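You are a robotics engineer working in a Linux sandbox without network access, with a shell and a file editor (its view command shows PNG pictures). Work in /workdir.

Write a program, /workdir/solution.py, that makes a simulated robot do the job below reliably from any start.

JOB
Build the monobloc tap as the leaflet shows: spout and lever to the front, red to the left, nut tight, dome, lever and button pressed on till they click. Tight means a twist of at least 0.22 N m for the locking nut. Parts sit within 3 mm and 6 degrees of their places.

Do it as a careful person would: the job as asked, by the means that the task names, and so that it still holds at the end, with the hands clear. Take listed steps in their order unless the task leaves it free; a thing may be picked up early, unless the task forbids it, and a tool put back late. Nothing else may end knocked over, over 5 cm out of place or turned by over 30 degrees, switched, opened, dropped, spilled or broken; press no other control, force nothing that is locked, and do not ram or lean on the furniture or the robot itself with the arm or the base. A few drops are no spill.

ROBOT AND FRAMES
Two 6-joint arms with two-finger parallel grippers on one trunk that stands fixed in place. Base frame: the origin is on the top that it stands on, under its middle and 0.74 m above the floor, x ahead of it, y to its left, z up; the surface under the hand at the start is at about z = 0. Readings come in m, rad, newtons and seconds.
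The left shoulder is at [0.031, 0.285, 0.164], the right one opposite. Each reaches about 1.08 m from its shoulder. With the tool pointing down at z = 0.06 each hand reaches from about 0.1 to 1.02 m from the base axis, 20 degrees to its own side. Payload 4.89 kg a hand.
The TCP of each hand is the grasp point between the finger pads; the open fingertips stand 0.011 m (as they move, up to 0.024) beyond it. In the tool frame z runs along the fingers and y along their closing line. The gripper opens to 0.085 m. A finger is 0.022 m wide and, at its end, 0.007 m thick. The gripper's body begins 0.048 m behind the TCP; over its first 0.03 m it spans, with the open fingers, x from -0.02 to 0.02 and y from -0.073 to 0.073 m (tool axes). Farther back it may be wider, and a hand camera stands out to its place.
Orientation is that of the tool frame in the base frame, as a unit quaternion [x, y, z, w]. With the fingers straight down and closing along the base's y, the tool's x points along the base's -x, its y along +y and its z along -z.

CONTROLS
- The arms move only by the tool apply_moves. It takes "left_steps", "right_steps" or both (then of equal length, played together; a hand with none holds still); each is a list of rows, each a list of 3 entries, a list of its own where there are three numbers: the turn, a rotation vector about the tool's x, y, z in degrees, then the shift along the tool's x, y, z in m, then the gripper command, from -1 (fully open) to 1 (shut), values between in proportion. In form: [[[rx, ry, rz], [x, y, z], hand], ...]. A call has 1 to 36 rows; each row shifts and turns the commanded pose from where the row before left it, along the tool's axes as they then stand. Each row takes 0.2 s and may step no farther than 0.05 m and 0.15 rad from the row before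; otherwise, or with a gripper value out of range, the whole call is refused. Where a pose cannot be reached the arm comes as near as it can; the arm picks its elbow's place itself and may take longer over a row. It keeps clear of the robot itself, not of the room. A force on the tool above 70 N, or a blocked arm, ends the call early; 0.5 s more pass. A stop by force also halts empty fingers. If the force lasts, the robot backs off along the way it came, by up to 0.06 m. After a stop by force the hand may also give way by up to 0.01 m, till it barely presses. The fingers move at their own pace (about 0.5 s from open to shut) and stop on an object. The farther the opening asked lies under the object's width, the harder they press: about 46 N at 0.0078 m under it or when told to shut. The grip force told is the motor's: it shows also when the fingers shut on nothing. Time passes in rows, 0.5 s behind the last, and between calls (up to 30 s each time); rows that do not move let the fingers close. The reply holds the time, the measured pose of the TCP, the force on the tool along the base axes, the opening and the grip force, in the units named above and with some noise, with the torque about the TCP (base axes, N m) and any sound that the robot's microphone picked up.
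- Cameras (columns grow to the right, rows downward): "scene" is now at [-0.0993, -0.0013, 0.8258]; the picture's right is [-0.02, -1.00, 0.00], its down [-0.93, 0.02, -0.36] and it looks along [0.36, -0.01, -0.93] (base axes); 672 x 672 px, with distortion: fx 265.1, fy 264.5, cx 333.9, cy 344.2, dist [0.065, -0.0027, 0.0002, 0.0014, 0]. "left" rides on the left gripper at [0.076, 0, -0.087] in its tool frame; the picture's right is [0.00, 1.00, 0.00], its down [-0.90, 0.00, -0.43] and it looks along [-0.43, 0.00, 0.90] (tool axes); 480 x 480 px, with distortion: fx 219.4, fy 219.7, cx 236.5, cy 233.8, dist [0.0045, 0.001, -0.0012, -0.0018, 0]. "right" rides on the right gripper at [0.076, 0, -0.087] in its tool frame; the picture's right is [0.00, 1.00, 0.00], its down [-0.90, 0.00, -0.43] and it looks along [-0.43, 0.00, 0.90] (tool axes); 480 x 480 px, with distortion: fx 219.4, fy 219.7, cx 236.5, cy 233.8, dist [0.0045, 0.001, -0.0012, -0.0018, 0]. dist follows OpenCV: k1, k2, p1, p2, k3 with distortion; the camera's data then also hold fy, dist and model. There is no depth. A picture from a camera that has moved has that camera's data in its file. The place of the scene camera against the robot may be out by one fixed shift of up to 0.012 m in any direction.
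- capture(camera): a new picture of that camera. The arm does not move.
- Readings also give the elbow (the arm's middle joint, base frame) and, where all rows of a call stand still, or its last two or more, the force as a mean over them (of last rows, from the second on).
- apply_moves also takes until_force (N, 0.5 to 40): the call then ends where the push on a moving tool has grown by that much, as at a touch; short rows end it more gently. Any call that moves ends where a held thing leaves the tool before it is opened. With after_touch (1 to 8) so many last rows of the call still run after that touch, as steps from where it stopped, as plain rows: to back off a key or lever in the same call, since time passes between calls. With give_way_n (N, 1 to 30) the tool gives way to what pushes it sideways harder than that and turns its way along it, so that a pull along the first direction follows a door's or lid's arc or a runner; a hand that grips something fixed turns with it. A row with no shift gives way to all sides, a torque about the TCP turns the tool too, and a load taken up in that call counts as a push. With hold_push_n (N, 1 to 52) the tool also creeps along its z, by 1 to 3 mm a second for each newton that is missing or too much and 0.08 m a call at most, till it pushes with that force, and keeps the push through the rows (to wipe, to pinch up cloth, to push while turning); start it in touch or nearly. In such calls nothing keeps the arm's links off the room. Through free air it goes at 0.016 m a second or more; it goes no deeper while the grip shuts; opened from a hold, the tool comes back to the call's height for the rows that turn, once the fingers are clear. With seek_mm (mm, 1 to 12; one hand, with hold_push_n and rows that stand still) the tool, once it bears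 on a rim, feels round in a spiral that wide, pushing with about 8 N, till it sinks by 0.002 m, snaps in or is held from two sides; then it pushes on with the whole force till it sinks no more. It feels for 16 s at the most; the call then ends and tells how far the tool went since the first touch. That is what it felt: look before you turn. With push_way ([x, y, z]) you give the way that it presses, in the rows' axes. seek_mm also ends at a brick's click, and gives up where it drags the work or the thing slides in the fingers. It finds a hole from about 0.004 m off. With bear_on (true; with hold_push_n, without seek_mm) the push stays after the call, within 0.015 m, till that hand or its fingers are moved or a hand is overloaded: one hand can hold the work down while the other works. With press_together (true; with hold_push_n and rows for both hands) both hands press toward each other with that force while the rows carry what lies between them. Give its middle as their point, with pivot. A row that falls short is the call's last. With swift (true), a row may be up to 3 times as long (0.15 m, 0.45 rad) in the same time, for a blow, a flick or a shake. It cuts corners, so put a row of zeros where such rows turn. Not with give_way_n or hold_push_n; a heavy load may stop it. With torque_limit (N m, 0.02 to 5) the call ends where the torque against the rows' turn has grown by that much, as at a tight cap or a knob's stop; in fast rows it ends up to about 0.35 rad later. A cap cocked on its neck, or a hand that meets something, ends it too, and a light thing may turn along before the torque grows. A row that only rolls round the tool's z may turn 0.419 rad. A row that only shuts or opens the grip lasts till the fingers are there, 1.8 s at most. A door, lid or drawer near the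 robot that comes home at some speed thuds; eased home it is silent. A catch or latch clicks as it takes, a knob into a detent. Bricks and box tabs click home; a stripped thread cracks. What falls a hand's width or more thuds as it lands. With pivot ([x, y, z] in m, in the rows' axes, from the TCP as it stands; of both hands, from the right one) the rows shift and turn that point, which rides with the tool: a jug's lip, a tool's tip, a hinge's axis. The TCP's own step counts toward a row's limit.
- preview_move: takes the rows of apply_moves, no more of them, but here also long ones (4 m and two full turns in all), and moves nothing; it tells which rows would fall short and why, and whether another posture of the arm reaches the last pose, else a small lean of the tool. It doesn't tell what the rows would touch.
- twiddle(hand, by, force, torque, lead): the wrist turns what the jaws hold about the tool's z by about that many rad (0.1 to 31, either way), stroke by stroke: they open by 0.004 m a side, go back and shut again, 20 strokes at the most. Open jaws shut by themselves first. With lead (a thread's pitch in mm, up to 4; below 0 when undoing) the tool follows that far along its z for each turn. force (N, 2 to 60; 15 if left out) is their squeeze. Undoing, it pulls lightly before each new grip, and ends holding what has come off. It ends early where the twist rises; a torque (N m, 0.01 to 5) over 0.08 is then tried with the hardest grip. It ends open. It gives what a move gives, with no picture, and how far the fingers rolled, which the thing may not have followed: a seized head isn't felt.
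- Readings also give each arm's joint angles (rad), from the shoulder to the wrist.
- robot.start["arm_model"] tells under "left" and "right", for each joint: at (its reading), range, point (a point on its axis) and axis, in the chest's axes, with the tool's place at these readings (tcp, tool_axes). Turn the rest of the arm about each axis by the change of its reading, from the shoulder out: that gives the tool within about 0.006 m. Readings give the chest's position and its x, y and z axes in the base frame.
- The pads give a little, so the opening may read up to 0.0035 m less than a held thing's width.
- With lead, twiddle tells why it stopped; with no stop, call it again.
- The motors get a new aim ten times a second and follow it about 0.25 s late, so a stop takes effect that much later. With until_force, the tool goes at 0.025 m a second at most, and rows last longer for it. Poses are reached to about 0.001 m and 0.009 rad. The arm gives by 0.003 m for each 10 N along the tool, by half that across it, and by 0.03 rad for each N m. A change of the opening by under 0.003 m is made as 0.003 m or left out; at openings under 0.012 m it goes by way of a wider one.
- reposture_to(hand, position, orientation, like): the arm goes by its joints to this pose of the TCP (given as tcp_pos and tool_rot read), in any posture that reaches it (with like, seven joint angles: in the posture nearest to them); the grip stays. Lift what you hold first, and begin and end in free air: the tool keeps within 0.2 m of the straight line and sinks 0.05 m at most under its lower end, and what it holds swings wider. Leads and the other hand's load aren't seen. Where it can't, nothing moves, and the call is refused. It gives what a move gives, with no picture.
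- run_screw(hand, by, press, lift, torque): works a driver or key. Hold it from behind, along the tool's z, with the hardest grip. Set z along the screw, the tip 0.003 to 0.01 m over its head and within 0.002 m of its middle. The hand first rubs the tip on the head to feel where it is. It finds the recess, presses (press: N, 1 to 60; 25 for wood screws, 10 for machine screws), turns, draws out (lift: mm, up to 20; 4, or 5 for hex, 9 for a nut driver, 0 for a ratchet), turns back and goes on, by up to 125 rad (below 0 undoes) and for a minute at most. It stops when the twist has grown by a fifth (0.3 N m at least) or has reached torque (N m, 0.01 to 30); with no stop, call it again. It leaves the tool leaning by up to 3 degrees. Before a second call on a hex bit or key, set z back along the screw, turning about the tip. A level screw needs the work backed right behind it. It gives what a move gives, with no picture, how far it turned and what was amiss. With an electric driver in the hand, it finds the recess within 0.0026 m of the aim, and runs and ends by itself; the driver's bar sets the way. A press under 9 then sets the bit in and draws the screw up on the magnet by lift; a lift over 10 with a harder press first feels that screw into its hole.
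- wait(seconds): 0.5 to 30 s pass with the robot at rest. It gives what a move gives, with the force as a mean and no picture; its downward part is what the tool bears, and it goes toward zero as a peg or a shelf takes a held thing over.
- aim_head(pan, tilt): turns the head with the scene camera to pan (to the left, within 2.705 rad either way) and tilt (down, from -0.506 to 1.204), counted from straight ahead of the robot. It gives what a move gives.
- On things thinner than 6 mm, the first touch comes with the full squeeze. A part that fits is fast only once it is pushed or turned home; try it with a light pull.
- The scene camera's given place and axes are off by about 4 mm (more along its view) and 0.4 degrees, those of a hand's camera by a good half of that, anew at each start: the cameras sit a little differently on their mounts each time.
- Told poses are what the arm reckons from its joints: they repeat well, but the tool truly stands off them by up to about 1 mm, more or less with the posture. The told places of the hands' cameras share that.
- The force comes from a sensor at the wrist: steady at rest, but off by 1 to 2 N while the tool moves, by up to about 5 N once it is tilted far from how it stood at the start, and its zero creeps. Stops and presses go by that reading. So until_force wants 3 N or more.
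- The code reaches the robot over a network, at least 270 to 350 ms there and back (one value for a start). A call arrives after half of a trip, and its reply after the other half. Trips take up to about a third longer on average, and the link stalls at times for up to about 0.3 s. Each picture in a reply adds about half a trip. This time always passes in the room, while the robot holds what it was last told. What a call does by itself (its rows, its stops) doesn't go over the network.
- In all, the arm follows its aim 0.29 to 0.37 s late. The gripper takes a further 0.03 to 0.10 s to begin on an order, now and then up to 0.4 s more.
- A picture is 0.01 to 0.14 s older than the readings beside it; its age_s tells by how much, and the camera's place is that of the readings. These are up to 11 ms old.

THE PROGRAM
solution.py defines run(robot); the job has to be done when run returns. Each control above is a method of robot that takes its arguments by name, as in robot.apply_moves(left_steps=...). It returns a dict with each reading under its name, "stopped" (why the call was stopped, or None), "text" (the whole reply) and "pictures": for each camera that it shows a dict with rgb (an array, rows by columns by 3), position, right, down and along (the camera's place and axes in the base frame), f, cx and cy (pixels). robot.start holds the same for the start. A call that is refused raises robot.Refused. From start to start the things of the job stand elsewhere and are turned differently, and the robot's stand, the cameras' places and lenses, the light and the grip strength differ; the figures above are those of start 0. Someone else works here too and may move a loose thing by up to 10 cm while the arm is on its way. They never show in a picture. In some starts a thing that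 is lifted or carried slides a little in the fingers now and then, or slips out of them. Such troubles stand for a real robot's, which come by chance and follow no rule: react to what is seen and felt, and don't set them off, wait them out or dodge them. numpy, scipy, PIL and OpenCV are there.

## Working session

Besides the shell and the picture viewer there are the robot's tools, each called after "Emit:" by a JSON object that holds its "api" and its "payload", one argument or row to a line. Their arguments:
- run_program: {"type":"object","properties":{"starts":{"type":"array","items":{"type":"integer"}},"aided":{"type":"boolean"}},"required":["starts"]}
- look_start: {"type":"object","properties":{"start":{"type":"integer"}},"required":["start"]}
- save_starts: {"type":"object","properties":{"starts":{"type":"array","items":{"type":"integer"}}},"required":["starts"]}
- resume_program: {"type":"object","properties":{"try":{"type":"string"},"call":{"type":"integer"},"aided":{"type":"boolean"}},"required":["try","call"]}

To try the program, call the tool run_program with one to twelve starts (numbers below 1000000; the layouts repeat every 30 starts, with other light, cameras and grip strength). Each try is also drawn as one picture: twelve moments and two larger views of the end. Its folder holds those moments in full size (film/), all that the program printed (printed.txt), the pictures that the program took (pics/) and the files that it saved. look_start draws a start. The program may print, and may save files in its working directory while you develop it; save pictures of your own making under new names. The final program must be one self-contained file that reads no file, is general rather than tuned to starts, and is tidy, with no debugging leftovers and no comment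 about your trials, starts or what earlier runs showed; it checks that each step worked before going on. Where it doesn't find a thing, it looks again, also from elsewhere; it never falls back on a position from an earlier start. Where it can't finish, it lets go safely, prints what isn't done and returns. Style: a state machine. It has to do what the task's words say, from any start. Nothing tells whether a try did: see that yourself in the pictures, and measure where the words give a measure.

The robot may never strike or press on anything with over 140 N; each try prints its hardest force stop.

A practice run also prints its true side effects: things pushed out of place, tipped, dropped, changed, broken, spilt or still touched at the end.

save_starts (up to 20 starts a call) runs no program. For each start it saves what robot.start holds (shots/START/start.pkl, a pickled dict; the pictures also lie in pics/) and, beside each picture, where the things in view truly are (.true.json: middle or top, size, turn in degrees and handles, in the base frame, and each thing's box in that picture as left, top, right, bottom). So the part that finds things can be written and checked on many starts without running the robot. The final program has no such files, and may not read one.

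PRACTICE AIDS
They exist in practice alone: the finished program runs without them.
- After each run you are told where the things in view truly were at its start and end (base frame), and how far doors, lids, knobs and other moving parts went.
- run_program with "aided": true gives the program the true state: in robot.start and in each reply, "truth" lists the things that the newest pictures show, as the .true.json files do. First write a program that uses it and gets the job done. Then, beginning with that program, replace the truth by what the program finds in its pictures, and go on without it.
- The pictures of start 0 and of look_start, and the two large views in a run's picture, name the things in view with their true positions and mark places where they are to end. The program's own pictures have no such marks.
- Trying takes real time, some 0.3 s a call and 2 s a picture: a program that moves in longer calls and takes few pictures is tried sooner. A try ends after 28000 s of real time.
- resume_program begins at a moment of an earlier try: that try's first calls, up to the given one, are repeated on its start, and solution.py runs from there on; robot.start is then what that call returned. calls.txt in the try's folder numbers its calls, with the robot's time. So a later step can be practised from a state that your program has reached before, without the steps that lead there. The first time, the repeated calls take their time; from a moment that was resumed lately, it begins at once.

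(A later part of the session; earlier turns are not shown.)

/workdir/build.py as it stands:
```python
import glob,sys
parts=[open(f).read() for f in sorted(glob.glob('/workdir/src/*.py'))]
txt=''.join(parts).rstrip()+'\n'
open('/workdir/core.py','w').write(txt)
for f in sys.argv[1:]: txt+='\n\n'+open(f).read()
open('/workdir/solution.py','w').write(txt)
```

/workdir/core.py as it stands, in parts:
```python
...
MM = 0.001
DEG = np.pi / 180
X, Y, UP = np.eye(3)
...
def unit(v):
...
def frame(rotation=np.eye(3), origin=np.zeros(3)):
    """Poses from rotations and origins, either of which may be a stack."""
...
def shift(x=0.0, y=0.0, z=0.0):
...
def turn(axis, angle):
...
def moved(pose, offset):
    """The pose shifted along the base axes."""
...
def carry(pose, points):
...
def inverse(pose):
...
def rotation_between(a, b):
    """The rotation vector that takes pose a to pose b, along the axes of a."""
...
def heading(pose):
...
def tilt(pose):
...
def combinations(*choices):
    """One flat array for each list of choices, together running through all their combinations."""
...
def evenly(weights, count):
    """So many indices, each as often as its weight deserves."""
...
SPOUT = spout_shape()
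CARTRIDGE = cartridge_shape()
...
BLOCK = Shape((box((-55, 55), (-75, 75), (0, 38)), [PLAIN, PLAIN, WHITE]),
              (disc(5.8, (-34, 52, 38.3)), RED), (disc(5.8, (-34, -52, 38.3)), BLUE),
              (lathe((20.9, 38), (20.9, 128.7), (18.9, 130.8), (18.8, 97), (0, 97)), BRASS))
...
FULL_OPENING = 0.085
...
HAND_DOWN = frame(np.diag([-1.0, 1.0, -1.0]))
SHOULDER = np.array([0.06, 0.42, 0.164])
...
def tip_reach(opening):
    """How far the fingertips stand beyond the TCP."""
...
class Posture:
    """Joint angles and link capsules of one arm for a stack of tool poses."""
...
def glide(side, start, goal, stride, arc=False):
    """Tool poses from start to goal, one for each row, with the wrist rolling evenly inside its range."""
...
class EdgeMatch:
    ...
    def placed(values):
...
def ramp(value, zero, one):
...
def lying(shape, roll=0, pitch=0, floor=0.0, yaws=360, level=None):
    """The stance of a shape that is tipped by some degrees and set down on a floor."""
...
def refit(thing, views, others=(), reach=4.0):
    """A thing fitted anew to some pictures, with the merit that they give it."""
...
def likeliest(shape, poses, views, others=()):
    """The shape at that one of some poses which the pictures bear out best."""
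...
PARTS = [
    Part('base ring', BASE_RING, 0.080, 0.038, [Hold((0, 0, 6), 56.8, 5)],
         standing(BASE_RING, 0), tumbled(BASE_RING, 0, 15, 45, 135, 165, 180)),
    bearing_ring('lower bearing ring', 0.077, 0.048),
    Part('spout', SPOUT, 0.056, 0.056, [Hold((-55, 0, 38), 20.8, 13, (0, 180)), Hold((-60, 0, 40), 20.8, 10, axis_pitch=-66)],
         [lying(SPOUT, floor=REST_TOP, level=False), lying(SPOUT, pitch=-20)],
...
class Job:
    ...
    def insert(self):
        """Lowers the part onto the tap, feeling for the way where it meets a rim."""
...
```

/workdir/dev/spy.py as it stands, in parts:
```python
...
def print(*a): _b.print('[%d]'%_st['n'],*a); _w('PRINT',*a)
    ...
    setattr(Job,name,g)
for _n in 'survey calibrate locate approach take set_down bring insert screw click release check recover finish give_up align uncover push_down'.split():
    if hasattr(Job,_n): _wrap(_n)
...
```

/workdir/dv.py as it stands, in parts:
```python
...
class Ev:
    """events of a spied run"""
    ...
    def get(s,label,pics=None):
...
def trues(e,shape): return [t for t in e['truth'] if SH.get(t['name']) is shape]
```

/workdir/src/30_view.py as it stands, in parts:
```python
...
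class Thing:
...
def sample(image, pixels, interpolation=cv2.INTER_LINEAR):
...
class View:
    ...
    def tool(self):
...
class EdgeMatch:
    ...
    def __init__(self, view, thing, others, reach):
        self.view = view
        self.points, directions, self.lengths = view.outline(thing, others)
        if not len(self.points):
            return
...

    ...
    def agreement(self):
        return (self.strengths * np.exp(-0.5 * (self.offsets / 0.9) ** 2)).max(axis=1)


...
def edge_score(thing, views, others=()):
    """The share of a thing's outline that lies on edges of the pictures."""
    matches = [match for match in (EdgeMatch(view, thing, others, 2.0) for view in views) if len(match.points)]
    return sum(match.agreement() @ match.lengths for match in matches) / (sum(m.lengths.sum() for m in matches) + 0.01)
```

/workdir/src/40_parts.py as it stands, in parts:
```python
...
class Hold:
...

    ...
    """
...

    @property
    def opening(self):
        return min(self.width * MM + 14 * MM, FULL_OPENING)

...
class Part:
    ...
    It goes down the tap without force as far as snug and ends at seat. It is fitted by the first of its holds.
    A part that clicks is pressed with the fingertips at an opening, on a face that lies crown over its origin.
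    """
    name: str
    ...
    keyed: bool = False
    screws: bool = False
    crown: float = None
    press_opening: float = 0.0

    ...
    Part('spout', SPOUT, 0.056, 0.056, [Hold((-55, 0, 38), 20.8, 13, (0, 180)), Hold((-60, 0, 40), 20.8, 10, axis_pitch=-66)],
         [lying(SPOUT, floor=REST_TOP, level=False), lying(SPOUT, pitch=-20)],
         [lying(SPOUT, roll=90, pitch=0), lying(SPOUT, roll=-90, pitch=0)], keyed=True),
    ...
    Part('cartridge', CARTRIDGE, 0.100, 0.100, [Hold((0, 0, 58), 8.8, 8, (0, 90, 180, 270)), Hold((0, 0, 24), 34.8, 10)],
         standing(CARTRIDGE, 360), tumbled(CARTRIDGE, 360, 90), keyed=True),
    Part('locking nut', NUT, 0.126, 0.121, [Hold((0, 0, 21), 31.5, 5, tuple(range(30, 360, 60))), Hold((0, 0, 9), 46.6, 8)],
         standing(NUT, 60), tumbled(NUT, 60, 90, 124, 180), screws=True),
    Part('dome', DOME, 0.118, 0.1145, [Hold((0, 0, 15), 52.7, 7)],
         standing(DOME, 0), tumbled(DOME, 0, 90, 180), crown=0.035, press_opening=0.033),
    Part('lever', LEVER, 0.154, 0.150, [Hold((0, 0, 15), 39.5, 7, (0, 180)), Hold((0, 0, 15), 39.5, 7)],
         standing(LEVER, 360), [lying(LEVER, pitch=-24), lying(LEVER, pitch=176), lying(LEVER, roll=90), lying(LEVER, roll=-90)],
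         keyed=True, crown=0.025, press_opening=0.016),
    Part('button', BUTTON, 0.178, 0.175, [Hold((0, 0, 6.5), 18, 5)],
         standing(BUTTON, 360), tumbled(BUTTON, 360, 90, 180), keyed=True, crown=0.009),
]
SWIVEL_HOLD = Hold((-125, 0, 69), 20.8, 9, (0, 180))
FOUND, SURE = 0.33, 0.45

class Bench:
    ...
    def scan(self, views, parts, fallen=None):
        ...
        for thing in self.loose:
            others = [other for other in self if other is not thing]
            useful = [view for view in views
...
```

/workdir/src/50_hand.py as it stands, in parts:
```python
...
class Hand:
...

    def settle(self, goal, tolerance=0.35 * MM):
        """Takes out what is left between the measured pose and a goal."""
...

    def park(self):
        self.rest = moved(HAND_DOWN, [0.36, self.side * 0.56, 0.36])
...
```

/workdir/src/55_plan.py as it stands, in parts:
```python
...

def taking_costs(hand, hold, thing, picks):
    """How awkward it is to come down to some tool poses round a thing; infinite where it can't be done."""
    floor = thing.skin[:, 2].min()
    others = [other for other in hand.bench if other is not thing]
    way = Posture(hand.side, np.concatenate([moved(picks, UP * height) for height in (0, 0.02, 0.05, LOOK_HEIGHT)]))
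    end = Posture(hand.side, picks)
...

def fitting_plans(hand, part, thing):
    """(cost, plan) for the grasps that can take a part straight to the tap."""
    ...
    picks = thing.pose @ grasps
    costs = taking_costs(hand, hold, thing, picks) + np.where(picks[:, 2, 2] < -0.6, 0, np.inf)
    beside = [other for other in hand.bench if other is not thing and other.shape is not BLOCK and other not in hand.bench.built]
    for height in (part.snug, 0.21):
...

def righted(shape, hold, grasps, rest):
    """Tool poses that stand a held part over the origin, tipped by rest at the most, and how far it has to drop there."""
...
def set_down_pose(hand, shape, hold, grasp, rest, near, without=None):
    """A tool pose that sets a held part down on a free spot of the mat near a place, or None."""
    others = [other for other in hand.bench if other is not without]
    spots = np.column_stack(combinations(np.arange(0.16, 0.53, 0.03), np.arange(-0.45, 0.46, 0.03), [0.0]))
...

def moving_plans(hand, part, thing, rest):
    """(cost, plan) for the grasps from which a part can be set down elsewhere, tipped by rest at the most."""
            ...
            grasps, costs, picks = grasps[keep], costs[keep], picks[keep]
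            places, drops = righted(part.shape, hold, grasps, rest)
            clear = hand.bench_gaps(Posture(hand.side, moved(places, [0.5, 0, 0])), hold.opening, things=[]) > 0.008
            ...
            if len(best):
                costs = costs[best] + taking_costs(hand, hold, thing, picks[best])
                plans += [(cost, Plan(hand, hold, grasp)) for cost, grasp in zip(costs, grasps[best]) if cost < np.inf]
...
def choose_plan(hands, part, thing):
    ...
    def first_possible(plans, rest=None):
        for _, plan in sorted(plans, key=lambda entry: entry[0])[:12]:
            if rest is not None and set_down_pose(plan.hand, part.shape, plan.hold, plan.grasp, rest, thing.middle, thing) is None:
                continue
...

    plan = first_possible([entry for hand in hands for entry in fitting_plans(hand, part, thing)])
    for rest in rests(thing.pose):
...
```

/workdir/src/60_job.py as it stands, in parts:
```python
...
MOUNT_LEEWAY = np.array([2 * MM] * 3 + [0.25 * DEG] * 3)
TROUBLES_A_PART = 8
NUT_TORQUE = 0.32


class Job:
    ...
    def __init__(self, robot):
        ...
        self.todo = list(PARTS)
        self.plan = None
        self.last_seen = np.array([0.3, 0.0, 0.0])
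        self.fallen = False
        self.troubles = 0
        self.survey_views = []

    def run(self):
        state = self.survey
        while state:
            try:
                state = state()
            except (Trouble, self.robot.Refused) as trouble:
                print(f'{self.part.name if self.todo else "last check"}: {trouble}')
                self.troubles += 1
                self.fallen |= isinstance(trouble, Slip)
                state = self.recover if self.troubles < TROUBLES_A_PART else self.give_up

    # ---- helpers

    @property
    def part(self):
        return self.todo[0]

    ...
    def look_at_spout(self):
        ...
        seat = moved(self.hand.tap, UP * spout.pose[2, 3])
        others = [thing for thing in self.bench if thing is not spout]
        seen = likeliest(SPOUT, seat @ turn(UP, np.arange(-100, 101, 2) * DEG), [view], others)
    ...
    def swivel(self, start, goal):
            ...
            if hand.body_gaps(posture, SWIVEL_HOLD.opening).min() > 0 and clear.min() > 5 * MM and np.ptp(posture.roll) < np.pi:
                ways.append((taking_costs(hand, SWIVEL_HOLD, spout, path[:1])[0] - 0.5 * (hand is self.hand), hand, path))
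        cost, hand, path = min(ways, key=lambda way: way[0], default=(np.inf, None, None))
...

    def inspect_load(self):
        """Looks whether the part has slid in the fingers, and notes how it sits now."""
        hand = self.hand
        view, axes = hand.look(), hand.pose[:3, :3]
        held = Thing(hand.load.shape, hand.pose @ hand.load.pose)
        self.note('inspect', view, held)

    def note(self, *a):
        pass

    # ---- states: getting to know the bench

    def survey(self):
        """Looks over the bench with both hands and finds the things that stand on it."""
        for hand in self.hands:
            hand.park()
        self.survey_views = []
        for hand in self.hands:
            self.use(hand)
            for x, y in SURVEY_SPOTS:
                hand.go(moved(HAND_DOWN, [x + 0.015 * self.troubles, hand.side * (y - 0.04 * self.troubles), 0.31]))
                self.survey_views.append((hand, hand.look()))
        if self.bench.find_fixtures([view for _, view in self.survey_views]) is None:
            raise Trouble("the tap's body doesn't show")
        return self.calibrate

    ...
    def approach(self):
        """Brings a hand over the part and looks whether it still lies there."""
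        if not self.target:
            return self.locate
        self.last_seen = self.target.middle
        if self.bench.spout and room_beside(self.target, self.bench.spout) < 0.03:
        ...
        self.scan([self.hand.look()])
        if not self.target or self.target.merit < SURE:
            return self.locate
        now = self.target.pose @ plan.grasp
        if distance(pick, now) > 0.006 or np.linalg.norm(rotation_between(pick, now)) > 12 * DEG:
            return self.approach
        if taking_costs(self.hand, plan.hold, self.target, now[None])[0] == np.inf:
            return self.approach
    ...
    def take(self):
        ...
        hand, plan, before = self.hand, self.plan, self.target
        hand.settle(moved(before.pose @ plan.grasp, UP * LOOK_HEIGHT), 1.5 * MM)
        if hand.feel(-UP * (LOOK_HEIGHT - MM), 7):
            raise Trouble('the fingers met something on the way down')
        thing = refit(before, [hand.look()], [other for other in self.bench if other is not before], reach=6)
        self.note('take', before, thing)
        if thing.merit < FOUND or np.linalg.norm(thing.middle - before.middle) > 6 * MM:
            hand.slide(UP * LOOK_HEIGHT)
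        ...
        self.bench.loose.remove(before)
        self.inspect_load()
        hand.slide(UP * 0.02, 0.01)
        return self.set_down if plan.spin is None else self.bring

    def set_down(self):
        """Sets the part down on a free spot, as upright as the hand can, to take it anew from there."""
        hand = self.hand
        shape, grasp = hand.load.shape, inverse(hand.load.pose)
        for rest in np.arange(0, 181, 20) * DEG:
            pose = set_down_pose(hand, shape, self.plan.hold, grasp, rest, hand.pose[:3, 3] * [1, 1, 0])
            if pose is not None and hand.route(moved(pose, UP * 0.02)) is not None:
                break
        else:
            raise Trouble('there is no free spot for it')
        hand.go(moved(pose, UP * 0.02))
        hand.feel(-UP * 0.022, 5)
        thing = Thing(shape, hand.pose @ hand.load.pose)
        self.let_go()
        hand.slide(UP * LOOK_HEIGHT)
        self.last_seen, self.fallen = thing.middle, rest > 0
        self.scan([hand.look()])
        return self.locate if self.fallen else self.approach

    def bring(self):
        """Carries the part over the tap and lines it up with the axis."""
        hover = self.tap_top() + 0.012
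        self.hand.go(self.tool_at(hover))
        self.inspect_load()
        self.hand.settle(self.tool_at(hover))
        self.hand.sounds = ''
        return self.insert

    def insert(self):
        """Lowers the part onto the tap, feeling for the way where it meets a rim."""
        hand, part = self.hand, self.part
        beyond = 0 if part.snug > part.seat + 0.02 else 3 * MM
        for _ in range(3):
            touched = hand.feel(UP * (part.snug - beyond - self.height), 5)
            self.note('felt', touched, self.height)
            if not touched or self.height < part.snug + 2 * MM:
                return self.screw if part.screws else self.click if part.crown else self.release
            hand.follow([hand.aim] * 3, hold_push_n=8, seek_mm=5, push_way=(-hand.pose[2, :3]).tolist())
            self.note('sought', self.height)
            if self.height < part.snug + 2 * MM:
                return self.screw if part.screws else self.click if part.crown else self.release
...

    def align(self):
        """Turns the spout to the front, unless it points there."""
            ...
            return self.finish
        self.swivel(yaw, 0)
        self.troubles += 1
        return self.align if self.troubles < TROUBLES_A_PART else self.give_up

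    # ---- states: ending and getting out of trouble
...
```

View /workdir/v/a.png

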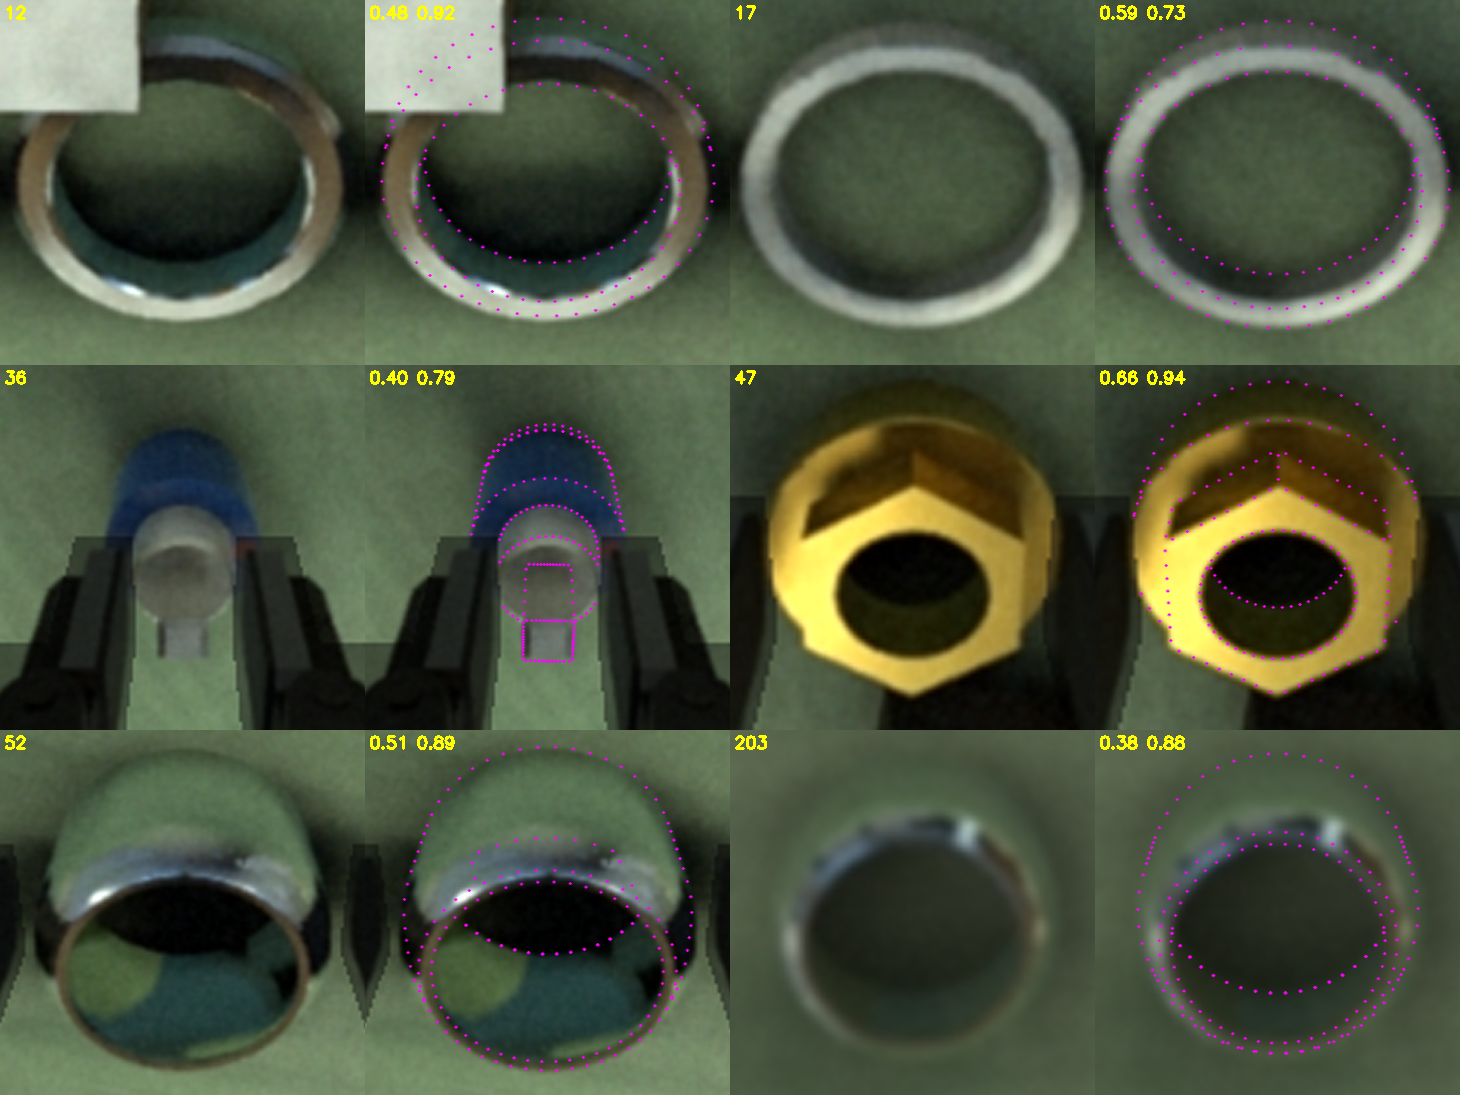

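```bash
cd /workdir && python3 - <<'E'
def sub(f,a,b,n=1):
    s=open(f).read(); assert s.count(a)>=1,(f,a); open(f,'w').write(s.replace(a,b))
s=open('src/35_search.py').read().rstrip()+'''


IN_FINGERS = np.array([3 * MM, 0.4 * MM, 3 * MM, 0.7 * DEG, 5 * DEG, 1.5 * DEG])


def search_in_hand(held, view, pads):
    """Where a held thing may have slid to, the likeliest first: along the pads, and about their closing line.

    pads is a pose between them, with the tool's axes.
    """
    ray = unit(held.middle - view.eye)
    across, along = combinations(np.arange(-16, 16.1, 1) * MM, np.arange(-12, 12.1, 3) * MM)
    offsets = np.outer(across, np.cross(pads[:3, 1], ray)) + np.outer(along, ray)
    proposals = []
    for angle in np.arange(-120, 121, 4) * DEG:
        pose = pads @ turn(Y, angle) @ inverse(pads) @ held.pose
        points, directions, lengths = view.outline(Thing(held.shape, pose))
        if lengths.sum() > 0.02:
            some = evenly(lengths, 70)
            pixels, normals = view.across(carry(pose, points[some]) + offsets[:, None], directions[some] @ pose[:3, :3].T)
            clear = sample(view.clear, pixels)
            merits = (firmness(view.edginess(pixels, normals)) * clear).sum(axis=1) / (clear.sum(axis=1) + 10)
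            proposals.append((merits.max(), moved(pose, offsets[merits.argmax()])))
    found = [fit(Thing(held.shape, pose), [view], IN_FINGERS, reach=3, axes=pads[:3, :3])
             for _, pose in sorted(proposals, key=lambda proposal: -proposal[0])[:10]]
    return sorted((replace(thing, merit=score(thing, [view])) for thing in found), key=lambda thing: -thing.merit)


'''
open('src/35_search.py','w').write(s)
sub('src/30_view.py','''        return (self.strengths * np.exp(-0.5 * (self.offsets / 0.9) ** 2)).max(axis=1)''','''        return (self.strengths * np.exp(-0.5 * (self.offsets / self.slack) ** 2)).max(axis=1)''')
sub('src/30_view.py','''        self.view = view
        self.points,''','''        self.view = view
        self.slack = np.hypot(0.8, 0.45 * MM * view.focus[0] / np.linalg.norm(thing.middle - view.eye))
        self.points,''')
sub('src/30_view.py','EdgeMatch(view, thing, others, 2.0) for view in views) if','EdgeMatch(view, thing, others, 2.5) for view in views) if')
E
python3 build.py dev/spy.py; cat > dev/thand.py <<'E'
import sys; sys.path.insert(0,'/workdir')
from dv import *
P={p.name:p for p in PARTS}
def rel(tool,a,b):
    d=(b.middle-a.middle)@tool[:3,:3]/MM; r=Rotation.from_matrix(tool[:3,:3].T@b.pose[:3,:3]@a.pose[:3,:3].T@tool[:3,:3]).as_rotvec()/DEG
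    return 'x%.1f y%.1f z%.1f ry%.1f rz%.1f m%.2f'%(*d,r[1],r[2],b.merit)
for run in sys.argv[1:]:
  for e in Ev(run).get('inspect'):
    v,held=e['a'][:2]; tool=e['pose']
    if tool[2,3]<0.12: continue
    pads=tool@shift(z=tip_reach(v.op)-0.005); t0=time.time()
    F=search_in_hand(held,v,pads); n=fit(held,[v],IN_FINGERS,reach=3,axes=tool[:3,:3]); n.merit=score(n,[v])
    tr=min(trues(e,held.shape),key=lambda t:np.linalg.norm(t['centre']-held.middle)); d=(tr['centre']-held.middle)@tool[:3,:3]/MM
    other=[f for f in F if np.linalg.norm(f.middle-F[0].middle)>.003 or np.linalg.norm(rotation_between(f.pose,F[0].pose))>.15]
    print(run[4:],e['pic'],e['part'][-9:],'TRUE x%.0f y%.0f z%.0f t%d'%(*d,tr['tilt']),'| as is %.2f | fit'%score(held,[v]),rel(tool,held,n),'| best',rel(tool,held,F[0]),'| next %.2f'%(other[0].merit if other else 0),'%.1fs'%(time.time()-t0))
E
python3 dev/thand.py 018_start1 018_start0 | head -24
```

```text
start1 14 base ring TRUE x1 y1 z0 t0 | as is 0.52 | fit x1.2 y0.2 z-1.2 ry-1.5 rz0.0 m0.62 | best x1.3 y0.2 z-1.4 ry-1.2 rz0.0 m0.63 | next 0.52 0.4s
start1 19 ring ring TRUE x1 y0 z-7 t0 | as is 0.22 | fit x-2.8 y0.6 z3.7 ry-5.6 rz-0.0 m0.30 | best x-1.0 y0.8 z-5.4 ry-1.8 rz0.0 m0.57 | next 0.56 0.4s
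start1 24 spout TRUE x1 y1 z-1 t1 | as is 0.45 | fit x0.5 y-0.1 z1.0 ry0.7 rz0.5 m0.62 | best x0.4 y0.3 z1.2 ry0.8 rz0.2 m0.63 | next 0.61 0.5s
start1 33 ring ring TRUE x1 y-0 z-0 t1 | as is 0.50 | fit x-0.8 y0.0 z1.8 ry-2.7 rz-0.0 m0.54 | best x-0.2 y0.0 z0.8 ry-2.0 rz0.0 m0.54 | next 0.53 0.4s
start1 44 cartridge TRUE x-0 y0 z0 t0 | as is 0.43 | fit x-1.1 y0.4 z1.7 ry0.0 rz0.3 m0.49 | best x-2.0 y0.4 z3.7 ry0.8 rz0.4 m0.50 | next 0.27 0.5s
start1 49 cking nut TRUE x1 y0 z-0 t0 | as is 0.55 | fit x0.0 y0.3 z0.7 ry0.9 rz-0.3 m0.62 | best x-0.1 y0.3 z0.9 ry0.8 rz-0.3 m0.62 | next 0.41 0.4s
start1 54 dome TRUE x8 y1 z9 t73 | as is 0.14 | fit x-1.9 y-0.1 z1.7 ry-1.2 rz0.5 m0.16 | best x10.6 y-0.2 z6.4 ry67.9 rz-1.5 m0.48 | next 0.48 0.4s
start0 14 base ring TRUE x3 y-0 z-1 t0 | as is 0.43 | fit x-1.7 y-0.5 z1.4 ry0.2 rz0.0 m0.50 | best x3.6 y-0.5 z-3.1 ry-1.1 rz0.0 m0.60 | next 0.42 0.4s
start0 19 ring ring TRUE x0 y0 z-4 t1 | as is 0.17 | fit x-2.2 y-0.4 z2.6 ry2.7 rz0.0 m0.37 | best x-0.6 y-0.4 z-2.5 ry-1.8 rz0.0 m0.53 | next 0.52 0.4s
start0 24 spout TRUE x-3 y-0 z5 t9 | as is 0.25 | fit x-0.3 y-0.4 z-2.1 ry-1.7 rz0.5 m0.30 | best x-0.8 y-0.1 z5.2 ry7.9 rz-0.4 m0.55 | next 0.49 0.5s
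start0 132 spout TRUE x-1 y-1 z-0 t0 | as is 0.48 | fit x-0.5 y-0.6 z0.2 ry-0.4 rz0.3 m0.59 | best x7.4 y-0.4 z-30.8 ry-25.4 rz0.2 m0.60 | next 0.60 0.4s
start0 137 ring ring TRUE x1 y0 z1 t1 | as is 0.42 | fit x-0.5 y-0.4 z1.5 ry-1.3 rz0.0 m0.50 | best x1.5 y-0.2 z4.9 ry110.8 rz-0.7 m0.50 | next 0.50 0.4s
start0 143 cartridge TRUE x1 y-1 z-0 t0 | as is 0.49 | fit x-0.6 y0.3 z0.9 ry0.3 rz0.6 m0.50 | best x-0.9 y0.3 z1.5 ry0.5 rz0.6 m0.50 | next 0.36 0.4s
start0 154 cking nut TRUE x-0 y1 z-0 t0 | as is 0.23 | fit x-0.9 y-0.3 z-0.7 ry-0.1 rz0.0 m0.55 | best x-0.9 y-0.3 z-0.6 ry-0.1 rz0.0 m0.55 | next 0.38 0.4s
```

```bash
cd /workdir && python3 - <<'E'
def sub(f,a,b,n=1):
    s=open(f).read(); assert s.count(a)>=1,(f,a); open(f,'w').write(s.replace(a,b))
def between(f,a,b,new):
    s=open(f).read(); i=s.index(a); j=s.index(b,i); open(f,'w').write(s[:i]+new+s[j:])
f='src/40_parts.py'
sub(f,'''    A part that clicks is pressed with the fingertips at an opening, on a face that lies crown over its origin.
''','''    The fingertips, at press_opening, feel and press a face that lies crown over its origin. It is set down
    in the last of its stances, and may fall into any of its odd stances.
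''')
sub(f,'''    screws: bool = False
''','''    screws: bool = False
    clicks: bool = False
''')
sub(f,"tumbled(CARTRIDGE, 360, 90), keyed=True)","tumbled(CARTRIDGE, 360, 90), keyed=True, crown=0.066)")
sub(f,"screws=True)","screws=True, crown=0.026, press_opening=0.018)")
sub(f,"crown=0.035, press","clicks=True, crown=0.035, press")
sub(f,"keyed=True, crown=0.025","keyed=True, clicks=True, crown=0.025")
sub(f,"keyed=True, crown=0.009","keyed=True, clicks=True, crown=0.009")
sub(f,"lying(SPOUT, pitch=-20)","lying(SPOUT, pitch=-19)")
sub(f,"FOUND, SURE = 0.33, 0.45","FOUND, SURE = 0.28, 0.4")
f='src/50_hand.py'
between(f,'    def settle(','    def park(','''    def settle(self, goal, tolerance=0.7 * MM):
        """Takes out what is left between the measured pose and a goal."""
        for gain in (1.0, 0.6, 0.5):
            offset, rotation = goal[:3, 3] - self.pose[:3, 3], rotation_between(self.pose, goal)
            if np.linalg.norm(offset) < tolerance and np.linalg.norm(rotation) < 0.012:
                return
            gain *= 0.6 if np.linalg.norm(offset) < 2 * MM else 1.0
            self.follow(glide(self.side, self.aim, moved(self.aim @ turn(rotation, gain), gain * offset), 0.02))

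''')
f='src/55_plan.py'
between(f,'def righted(','def moving_plans(','''def righted(part, hold, grasps, rest):
    """Tool poses that stand a held part over the origin, tipped by rest at the most, and how far it has to drop there."""
    up = part.stances[-1].pose[2, :3] @ grasps[:, :3, :3]
    angles = np.maximum(np.arccos(np.clip(-up[:, 2], -1, 1)) - rest, 0)
    tools = HAND_DOWN @ frame(Rotation.from_rotvec(unit(np.cross(UP, up) + 1e-6 * Y) * angles[:, None]).as_matrix())
    held = tools @ inverse(grasps)
    bottom = (held[:, 2, :3] @ part.shape.spots.T).min(axis=1) + held[:, 2, 3]
    lowest = np.minimum(bottom, hold.tip_height(tools) - MM)
    middle = held[:, :2, :3] @ part.shape.middle + held[:, :2, 3]
    return moved(tools, -np.column_stack([middle, lowest])), bottom - lowest


def set_down_pose(hand, part, hold, grasp, rest, near, without=None):
    """A tool pose that sets a held part down on a free spot near a place, where it can well be taken anew; or None."""
    others = [other for other in hand.bench if other is not without]
    spots = np.column_stack(combinations(np.arange(0.16, 0.53, 0.03), np.arange(-0.45, 0.46, 0.03), [0.0]))
    room = cKDTree(np.vstack([other.skin for other in others]) * [1, 1, 0]).query(spots)[0] - min(part.shape.radius, 0.05)
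    handy = np.hypot(spots[:, 0] - SHOULDER[0], SHOULDER[1] - np.abs(spots[:, 1])) > 0.31
    costs = np.linalg.norm(spots - near, axis=1) + 0.5 * ramp(room, 0.09 if rest else 0.06, 0.02)
    spots = spots[np.argsort(np.where(handy & (room > 0.02), costs, np.inf))[:50:2]]
    spot, yaw = combinations(range(len(spots)), np.arange(-180, 180, 30) * DEG)
    poses = moved(turn(UP, yaw) @ righted(part, hold, grasp[None], rest)[0], spots[spot])
    load, free = Thing(part.shape, inverse(grasp)), True
    for height in (0, 0.05):
        posture = Posture(hand.side, moved(poses, UP * height))
        free = free & (hand.body_gaps(posture, hold.opening) > 0.005) & (
            hand.bench_gaps(posture, hold.opening, load, others) > 0.008)
    costs = 0.1 * spot + 0.3 * np.abs(posture.roll - Posture(hand.side, hand.aim).roll)
    for pose in poses[free][np.argsort(costs[free])][:30]:
        stood = Thing(part.shape, pose @ load.pose)
        if rest or any(cost < 4 for taker in (hand, hand.other) for cost, _ in fitting_plans(taker, part, stood, others)):
            return pose
    return None


''')
sub(f,'''def taking_costs(hand, hold, thing, picks):''','''def taking_costs(hand, hold, thing, picks, others):''')
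sub(f,'''    others = [other for other in hand.bench if other is not thing]
    way =''','''    way =''')
sub(f,'def fitting_plans(hand, part, thing):','def fitting_plans(hand, part, thing, others):')
sub(f,'taking_costs(hand, hold, thing, picks) + np.where','taking_costs(hand, hold, thing, picks, others) + np.where')
sub(f,'[other for other in hand.bench if other is not thing and other.shape is not BLOCK','[other for other in others if other.shape is not BLOCK')
sub(f,'righted(part.shape, hold, grasps, rest)','righted(part, hold, grasps, rest)')
sub(f,'taking_costs(hand, hold, thing, picks[best])','taking_costs(hand, hold, thing, picks[best], hand.bench.besides(thing))')
sub(f,'set_down_pose(plan.hand, part.shape,','set_down_pose(plan.hand, part,')
sub(f,'fitting_plans(hand, part, thing)])','fitting_plans(hand, part, thing, hand.bench.besides(thing))])')
sub(f,'others = [other for other in hand.bench if other is not without]','others = hand.bench.besides(without)')
f='src/40_parts.py'
sub(f,'''    @property
    def spout(self):''','''    def besides(self, thing):
        return [other for other in self if other is not thing]

    @property
    def spout(self):''')
sub(f,'others = [other for other in self if other is not thing]','others = self.besides(thing)')
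f='src/60_job.py'
sub(f,'[thing for thing in self.bench if thing is not spout]','self.bench.besides(spout)')
sub(f,'taking_costs(hand, SWIVEL_HOLD, spout, path[:1])','taking_costs(hand, SWIVEL_HOLD, spout, path[:1], self.bench.besides(spout))')
sub(f,'taking_costs(self.hand, plan.hold, self.target, now[None])','taking_costs(self.hand, plan.hold, self.target, now[None], self.bench.besides(self.target))')
sub(f,'[other for other in self.bench if other is not before]','self.bench.besides(before)')
sub(f,'TROUBLES_A_PART = 8\n','TROUBLES_A_PART = 8\nSTEPS_A_PART = 70\n')
sub(f,'''        self.troubles = 0
        self.survey_views = []
''','''        self.troubles = self.steps = 0
        self.survey_views = []
''')
between(f,'    def run(self):','    # ---- helpers','''    def run(self):
        state = self.survey
        while state and self.troubles < TROUBLES_A_PART and self.steps < STEPS_A_PART:
            self.steps += 1
            try:
                state = state()
            except (Trouble, self.robot.Refused) as trouble:
                print(f'{self.part.name if self.todo else "last check"}: {trouble}')
                self.troubles += 1
                if isinstance(trouble, Slip):
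                    self.last_seen, self.fallen = self.hand.pose[:3, 3], True
                state = self.recover
        if state:
            self.give_up()

''')
between(f,'    def inspect_load(','    def note(','''    def inspect_load(self):
        """Looks how the part sits in the fingers; True if it has slid."""
        hand = self.hand
        view, tool = hand.look(), hand.pose
        held = Thing(hand.load.shape, tool @ hand.load.pose)

        def change(thing):
            return thing.middle - held.middle, np.linalg.norm(rotation_between(held.pose, thing.pose))

        def worth(thing):
            offset, angle = change(thing)
            return thing.merit - 2 * np.linalg.norm(offset) - 0.08 * angle

        near = fit(held, [view], IN_FINGERS, reach=3, axes=tool[:3, :3])
        pads = tool @ shift(z=tip_reach(hand.width) - self.plan.hold.depth * MM)
        seen = max([replace(near, merit=score(near, [view])), *search_in_hand(held, view, pads)], key=worth)
        offset, angle = change(seen)
        across = np.linalg.norm(np.cross(offset, unit(held.middle - view.eye)))
        slid = seen.merit > FOUND and (across > 1.6 * MM or np.linalg.norm(offset) > 4 * MM or angle > 3.5 * DEG)
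        self.note('inspect', view, held, seen, slid)
        if slid:
            hand.load = Thing(held.shape, inverse(tool) @ seen.pose)
        return slid

''')
sub(f,"        if not self.target or self.target.merit < SURE:\n            return self.locate\n        now","        if not self.target:\n            return self.locate\n        now")
sub(f,"if thing.merit < FOUND or np.linalg.norm(thing.middle - before.middle) > 6 * MM:","if thing.merit < 0.6 * FOUND + 0.15 * before.merit or np.linalg.norm(thing.middle - before.middle) > 6 * MM:")
sub(f,"        self.inspect_load()\n        hand.slide(UP * 0.02, 0.01)\n","        hand.slide(UP * 0.02, 0.01)\n")
sub(f,"hand.settle(moved(before.pose @ plan.grasp, UP * LOOK_HEIGHT), 1.5 * MM)","hand.settle(moved(before.pose @ plan.grasp, UP * LOOK_HEIGHT), 2 * MM)")
between(f,'    def set_down(self):','    def align(','''    def set_down(self):
        """Sets the part down on a free spot, as upright as the hand can, to take it anew from there."""
        hand = self.hand
        for _ in range(3):
            for rest in np.arange(0, 181, 20) * DEG:
                pose = set_down_pose(hand, self.part, self.plan.hold, inverse(hand.load.pose), rest, hand.pose[:3, 3] * [1, 1, 0])
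                if pose is not None and hand.route(moved(pose, UP * 0.02)) is not None:
                    break
            else:
                raise Trouble('there is no free spot for it')
            hand.go(moved(pose, UP * 0.02))
            if not self.inspect_load():
                break
        hand.feel(-UP * 0.022, 4)
        self.last_seen, self.fallen = carry(hand.pose, hand.load.middle), rest > 0
        self.let_go()
        hand.slide(UP * LOOK_HEIGHT)
        self.scan([hand.look()])
        return self.locate if self.fallen else self.approach

    def bring(self):
        """Carries the part over the tap and lines it up with the axis, as it now sits in the fingers."""
        hand, hover = self.hand, self.tap_top() + 0.02
        for _ in range(3):
            if np.pi - tilt(self.tool_at(hover)) > 15 * DEG:
                return self.set_down
            hand.go(self.tool_at(hover))
            if not self.inspect_load():
                break
        hand.settle(self.tool_at(hover))
        hand.sounds = ''
        return self.insert

    def insert(self):
        """Lowers the part onto the tap, feeling for the way where it meets a rim, and lets it go."""
        hand, part = self.hand, self.part
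        slides_on = part.snug > part.seat + 0.02
        touched = hand.feel(UP * (part.snug - (0 if slides_on else 5 * MM) - self.height), 5)
        self.note('felt', touched, self.height)
        if touched and self.height > part.snug + 2 * MM:
            hand.follow([hand.aim] * 3, hold_push_n=8, seek_mm=5, push_way=(-hand.pose[2, :3]).tolist())
            self.note('sought', self.height)
        if self.height > part.snug + (0.03 if slides_on else 4 * MM):
            hand.slide(UP * (self.tap_top() + 0.02 - self.height))
            self.troubles += 1
            return self.bring if self.troubles % 3 else self.set_down
        if part.clicks and 'snap' not in hand.sounds:
            hand.follow([hand.aim] * 6, hold_push_n=15)
            self.note('pushed', self.height, hand.sounds)
        self.placed = Thing(part.shape, hand.pose @ hand.load.pose)
        self.let_go()
        return self.examine

    def examine(self):
        """Draws the hand back and looks whether the part has gone down the tap."""
        hand, part = self.hand, self.part
        upright = hand.tap @ turn(UP, heading(inverse(hand.tap) @ self.placed.pose))
        top = max(self.tap_top(), part.snug + min(part.shape.high[2], 0.07))
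        hand.slide(UP * (top + 0.05 - hand.pose[2, 3]))
        hand.grip(FULL_OPENING)
        view, solid = hand.look(), self.bench.fixtures + self.bench.built
        heights = np.arange(part.seat, self.tap_top() + 2 * MM, 1.5 * MM)
        seen = likeliest(part.shape, moved(upright, np.outer(heights, UP)), [view], solid)
        self.note('examine', view, seen, seen.pose[2, 3], refit(seen, [view], solid))
        self.placed = Thing(part.shape, moved(upright, UP * part.seat))
        return self.screw if part.screws else self.press if part.crown else self.next_part

    def screw(self):
        """Takes the nut by its flats and turns it down till it is tight."""
        hand, hold = self.hand, self.part.holds[0]
        grasps = moved(self.placed.pose, UP * (self.part.snug - self.part.seat)) @ hold.grasps()[0]
        pose = grasps[np.linalg.norm(rotation_between(hand.pose, grasps), axis=1).argmin()]
        hand.opening = hold.opening
        hand.settle(moved(pose, UP * 0.03), 2 * MM)
        if hand.feel(-UP * 0.03, 7):
            raise Trouble('the fingers met something on the way down')
        hand.settle(pose)
        for _ in range(3):
            reply = self.robot.twiddle(hand=hand.name, by=24, force=25, torque=NUT_TORQUE, lead=1.5)
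            hand.read(reply)
            hand.aim = hand.pose
            self.note('twiddled', reply['fingers rolled'])
            if 'torque asked' in hand.stop:
                hand.grip(hold.opening)
                hand.slide(UP * 0.035)
                return self.press
        raise Trouble("it doesn't come tight")

    def press(self):
        """Feels with the fingertips how deep the part sits, and presses it home if it is one that clicks."""
        hand, part = self.hand, self.part
        upright = hand.tap @ turn(UP, heading(inverse(hand.tap) @ hand.pose @ HAND_DOWN)) @ HAND_DOWN
        reach = part.crown + tip_reach(part.press_opening)
        hand.grip(part.press_opening)
        hand.settle(moved(upright, UP * (part.snug + 0.012 + reach)))
        touched = hand.feel(UP * (part.seat + reach - 5 * MM - hand.pose[2, 3]), 5)
        self.note('touched', touched, hand.pose[2, 3] - reach, part.seat)
        for push in (28, 40, 52):
            if part.clicks and 'snap' not in hand.sounds:
                hand.follow([hand.aim] * 8, hold_push_n=push)
                self.note('pressed', push, hand.pose[2, 3] - reach, hand.sounds)
        hand.slide(UP * 0.04)
        return self.next_part

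    def next_part(self):
        self.bench.built.append(self.placed)
        self.todo.pop(0)
        self.troubles = self.steps = 0
        self.fallen = False
        return self.approach if self.todo else self.align

''')
sub(f,'''        self.swivel(yaw, 0)
        self.troubles += 1
        return self.align if self.troubles < TROUBLES_A_PART else self.give_up
''','''        self.swivel(yaw, 0)
        self.troubles += 1
        return self.align
''')
sub(f,"        self.plan = None\n","        self.plan = self.placed = None\n")
sub('dev/spy.py','screw click release check','screw examine press')
E
python3 build.py dev/spy.py && python3 dev/tplan.py | cut -c1-200 | head -4
```

```text
start0 | ring l 13/0 | ring l -60/0 | spou l 180/0 | ring l -34/0 | cart r MOVE 94/10 3.7s | nut l -32/0 | dome l -10/0 | leve r 24/0 | butt r MOVE -148/30 1.4s
start1 | ring l -4/0 | ring r 40/0 | spou r 170/0 | ring l MOVE -64/20 1.6s | cart l -117/0 | nut l -83/0 | dome l 12/0 | leve r 142/0 | butt r MOVE 12/10 1.3s
start3 | ring l -1/0 | ring r 12/0 | spou r -62/19 | ring l -4/0 | cart l -73/0 | nut l 18/0 | dome l MOVE 0/10 2.3s | leve r -26/0 | butt r 122/0
start10 | ring l -16/0 | ring l -8/0 | spou r 179/0 | ring l MOVE 39/20 1.0s | cart l 6/0 | nut l 23/0 | dome l 13/0 | leve r -7/0 | butt r -53/0
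```

```bash
cd /workdir && ls && wc -l src/*.py
```

```text
build.py
col.pkl
core.py
dev
dv.py
kin0.py
lg.py
lib0.py
mont.py
pics
runs
set.pkl
set2.pkl
shots
solution.py
src
start0
v
vis0.py
   92 src/00_head.py
  129 src/10_shapes.py
   41 src/15_models.py
  109 src/20_arm.py
  218 src/30_view.py
  185 src/35_search.py
  157 src/40_parts.py
  153 src/50_hand.py
  152 src/55_plan.py
  416 src/60_job.py
 1652 total
```

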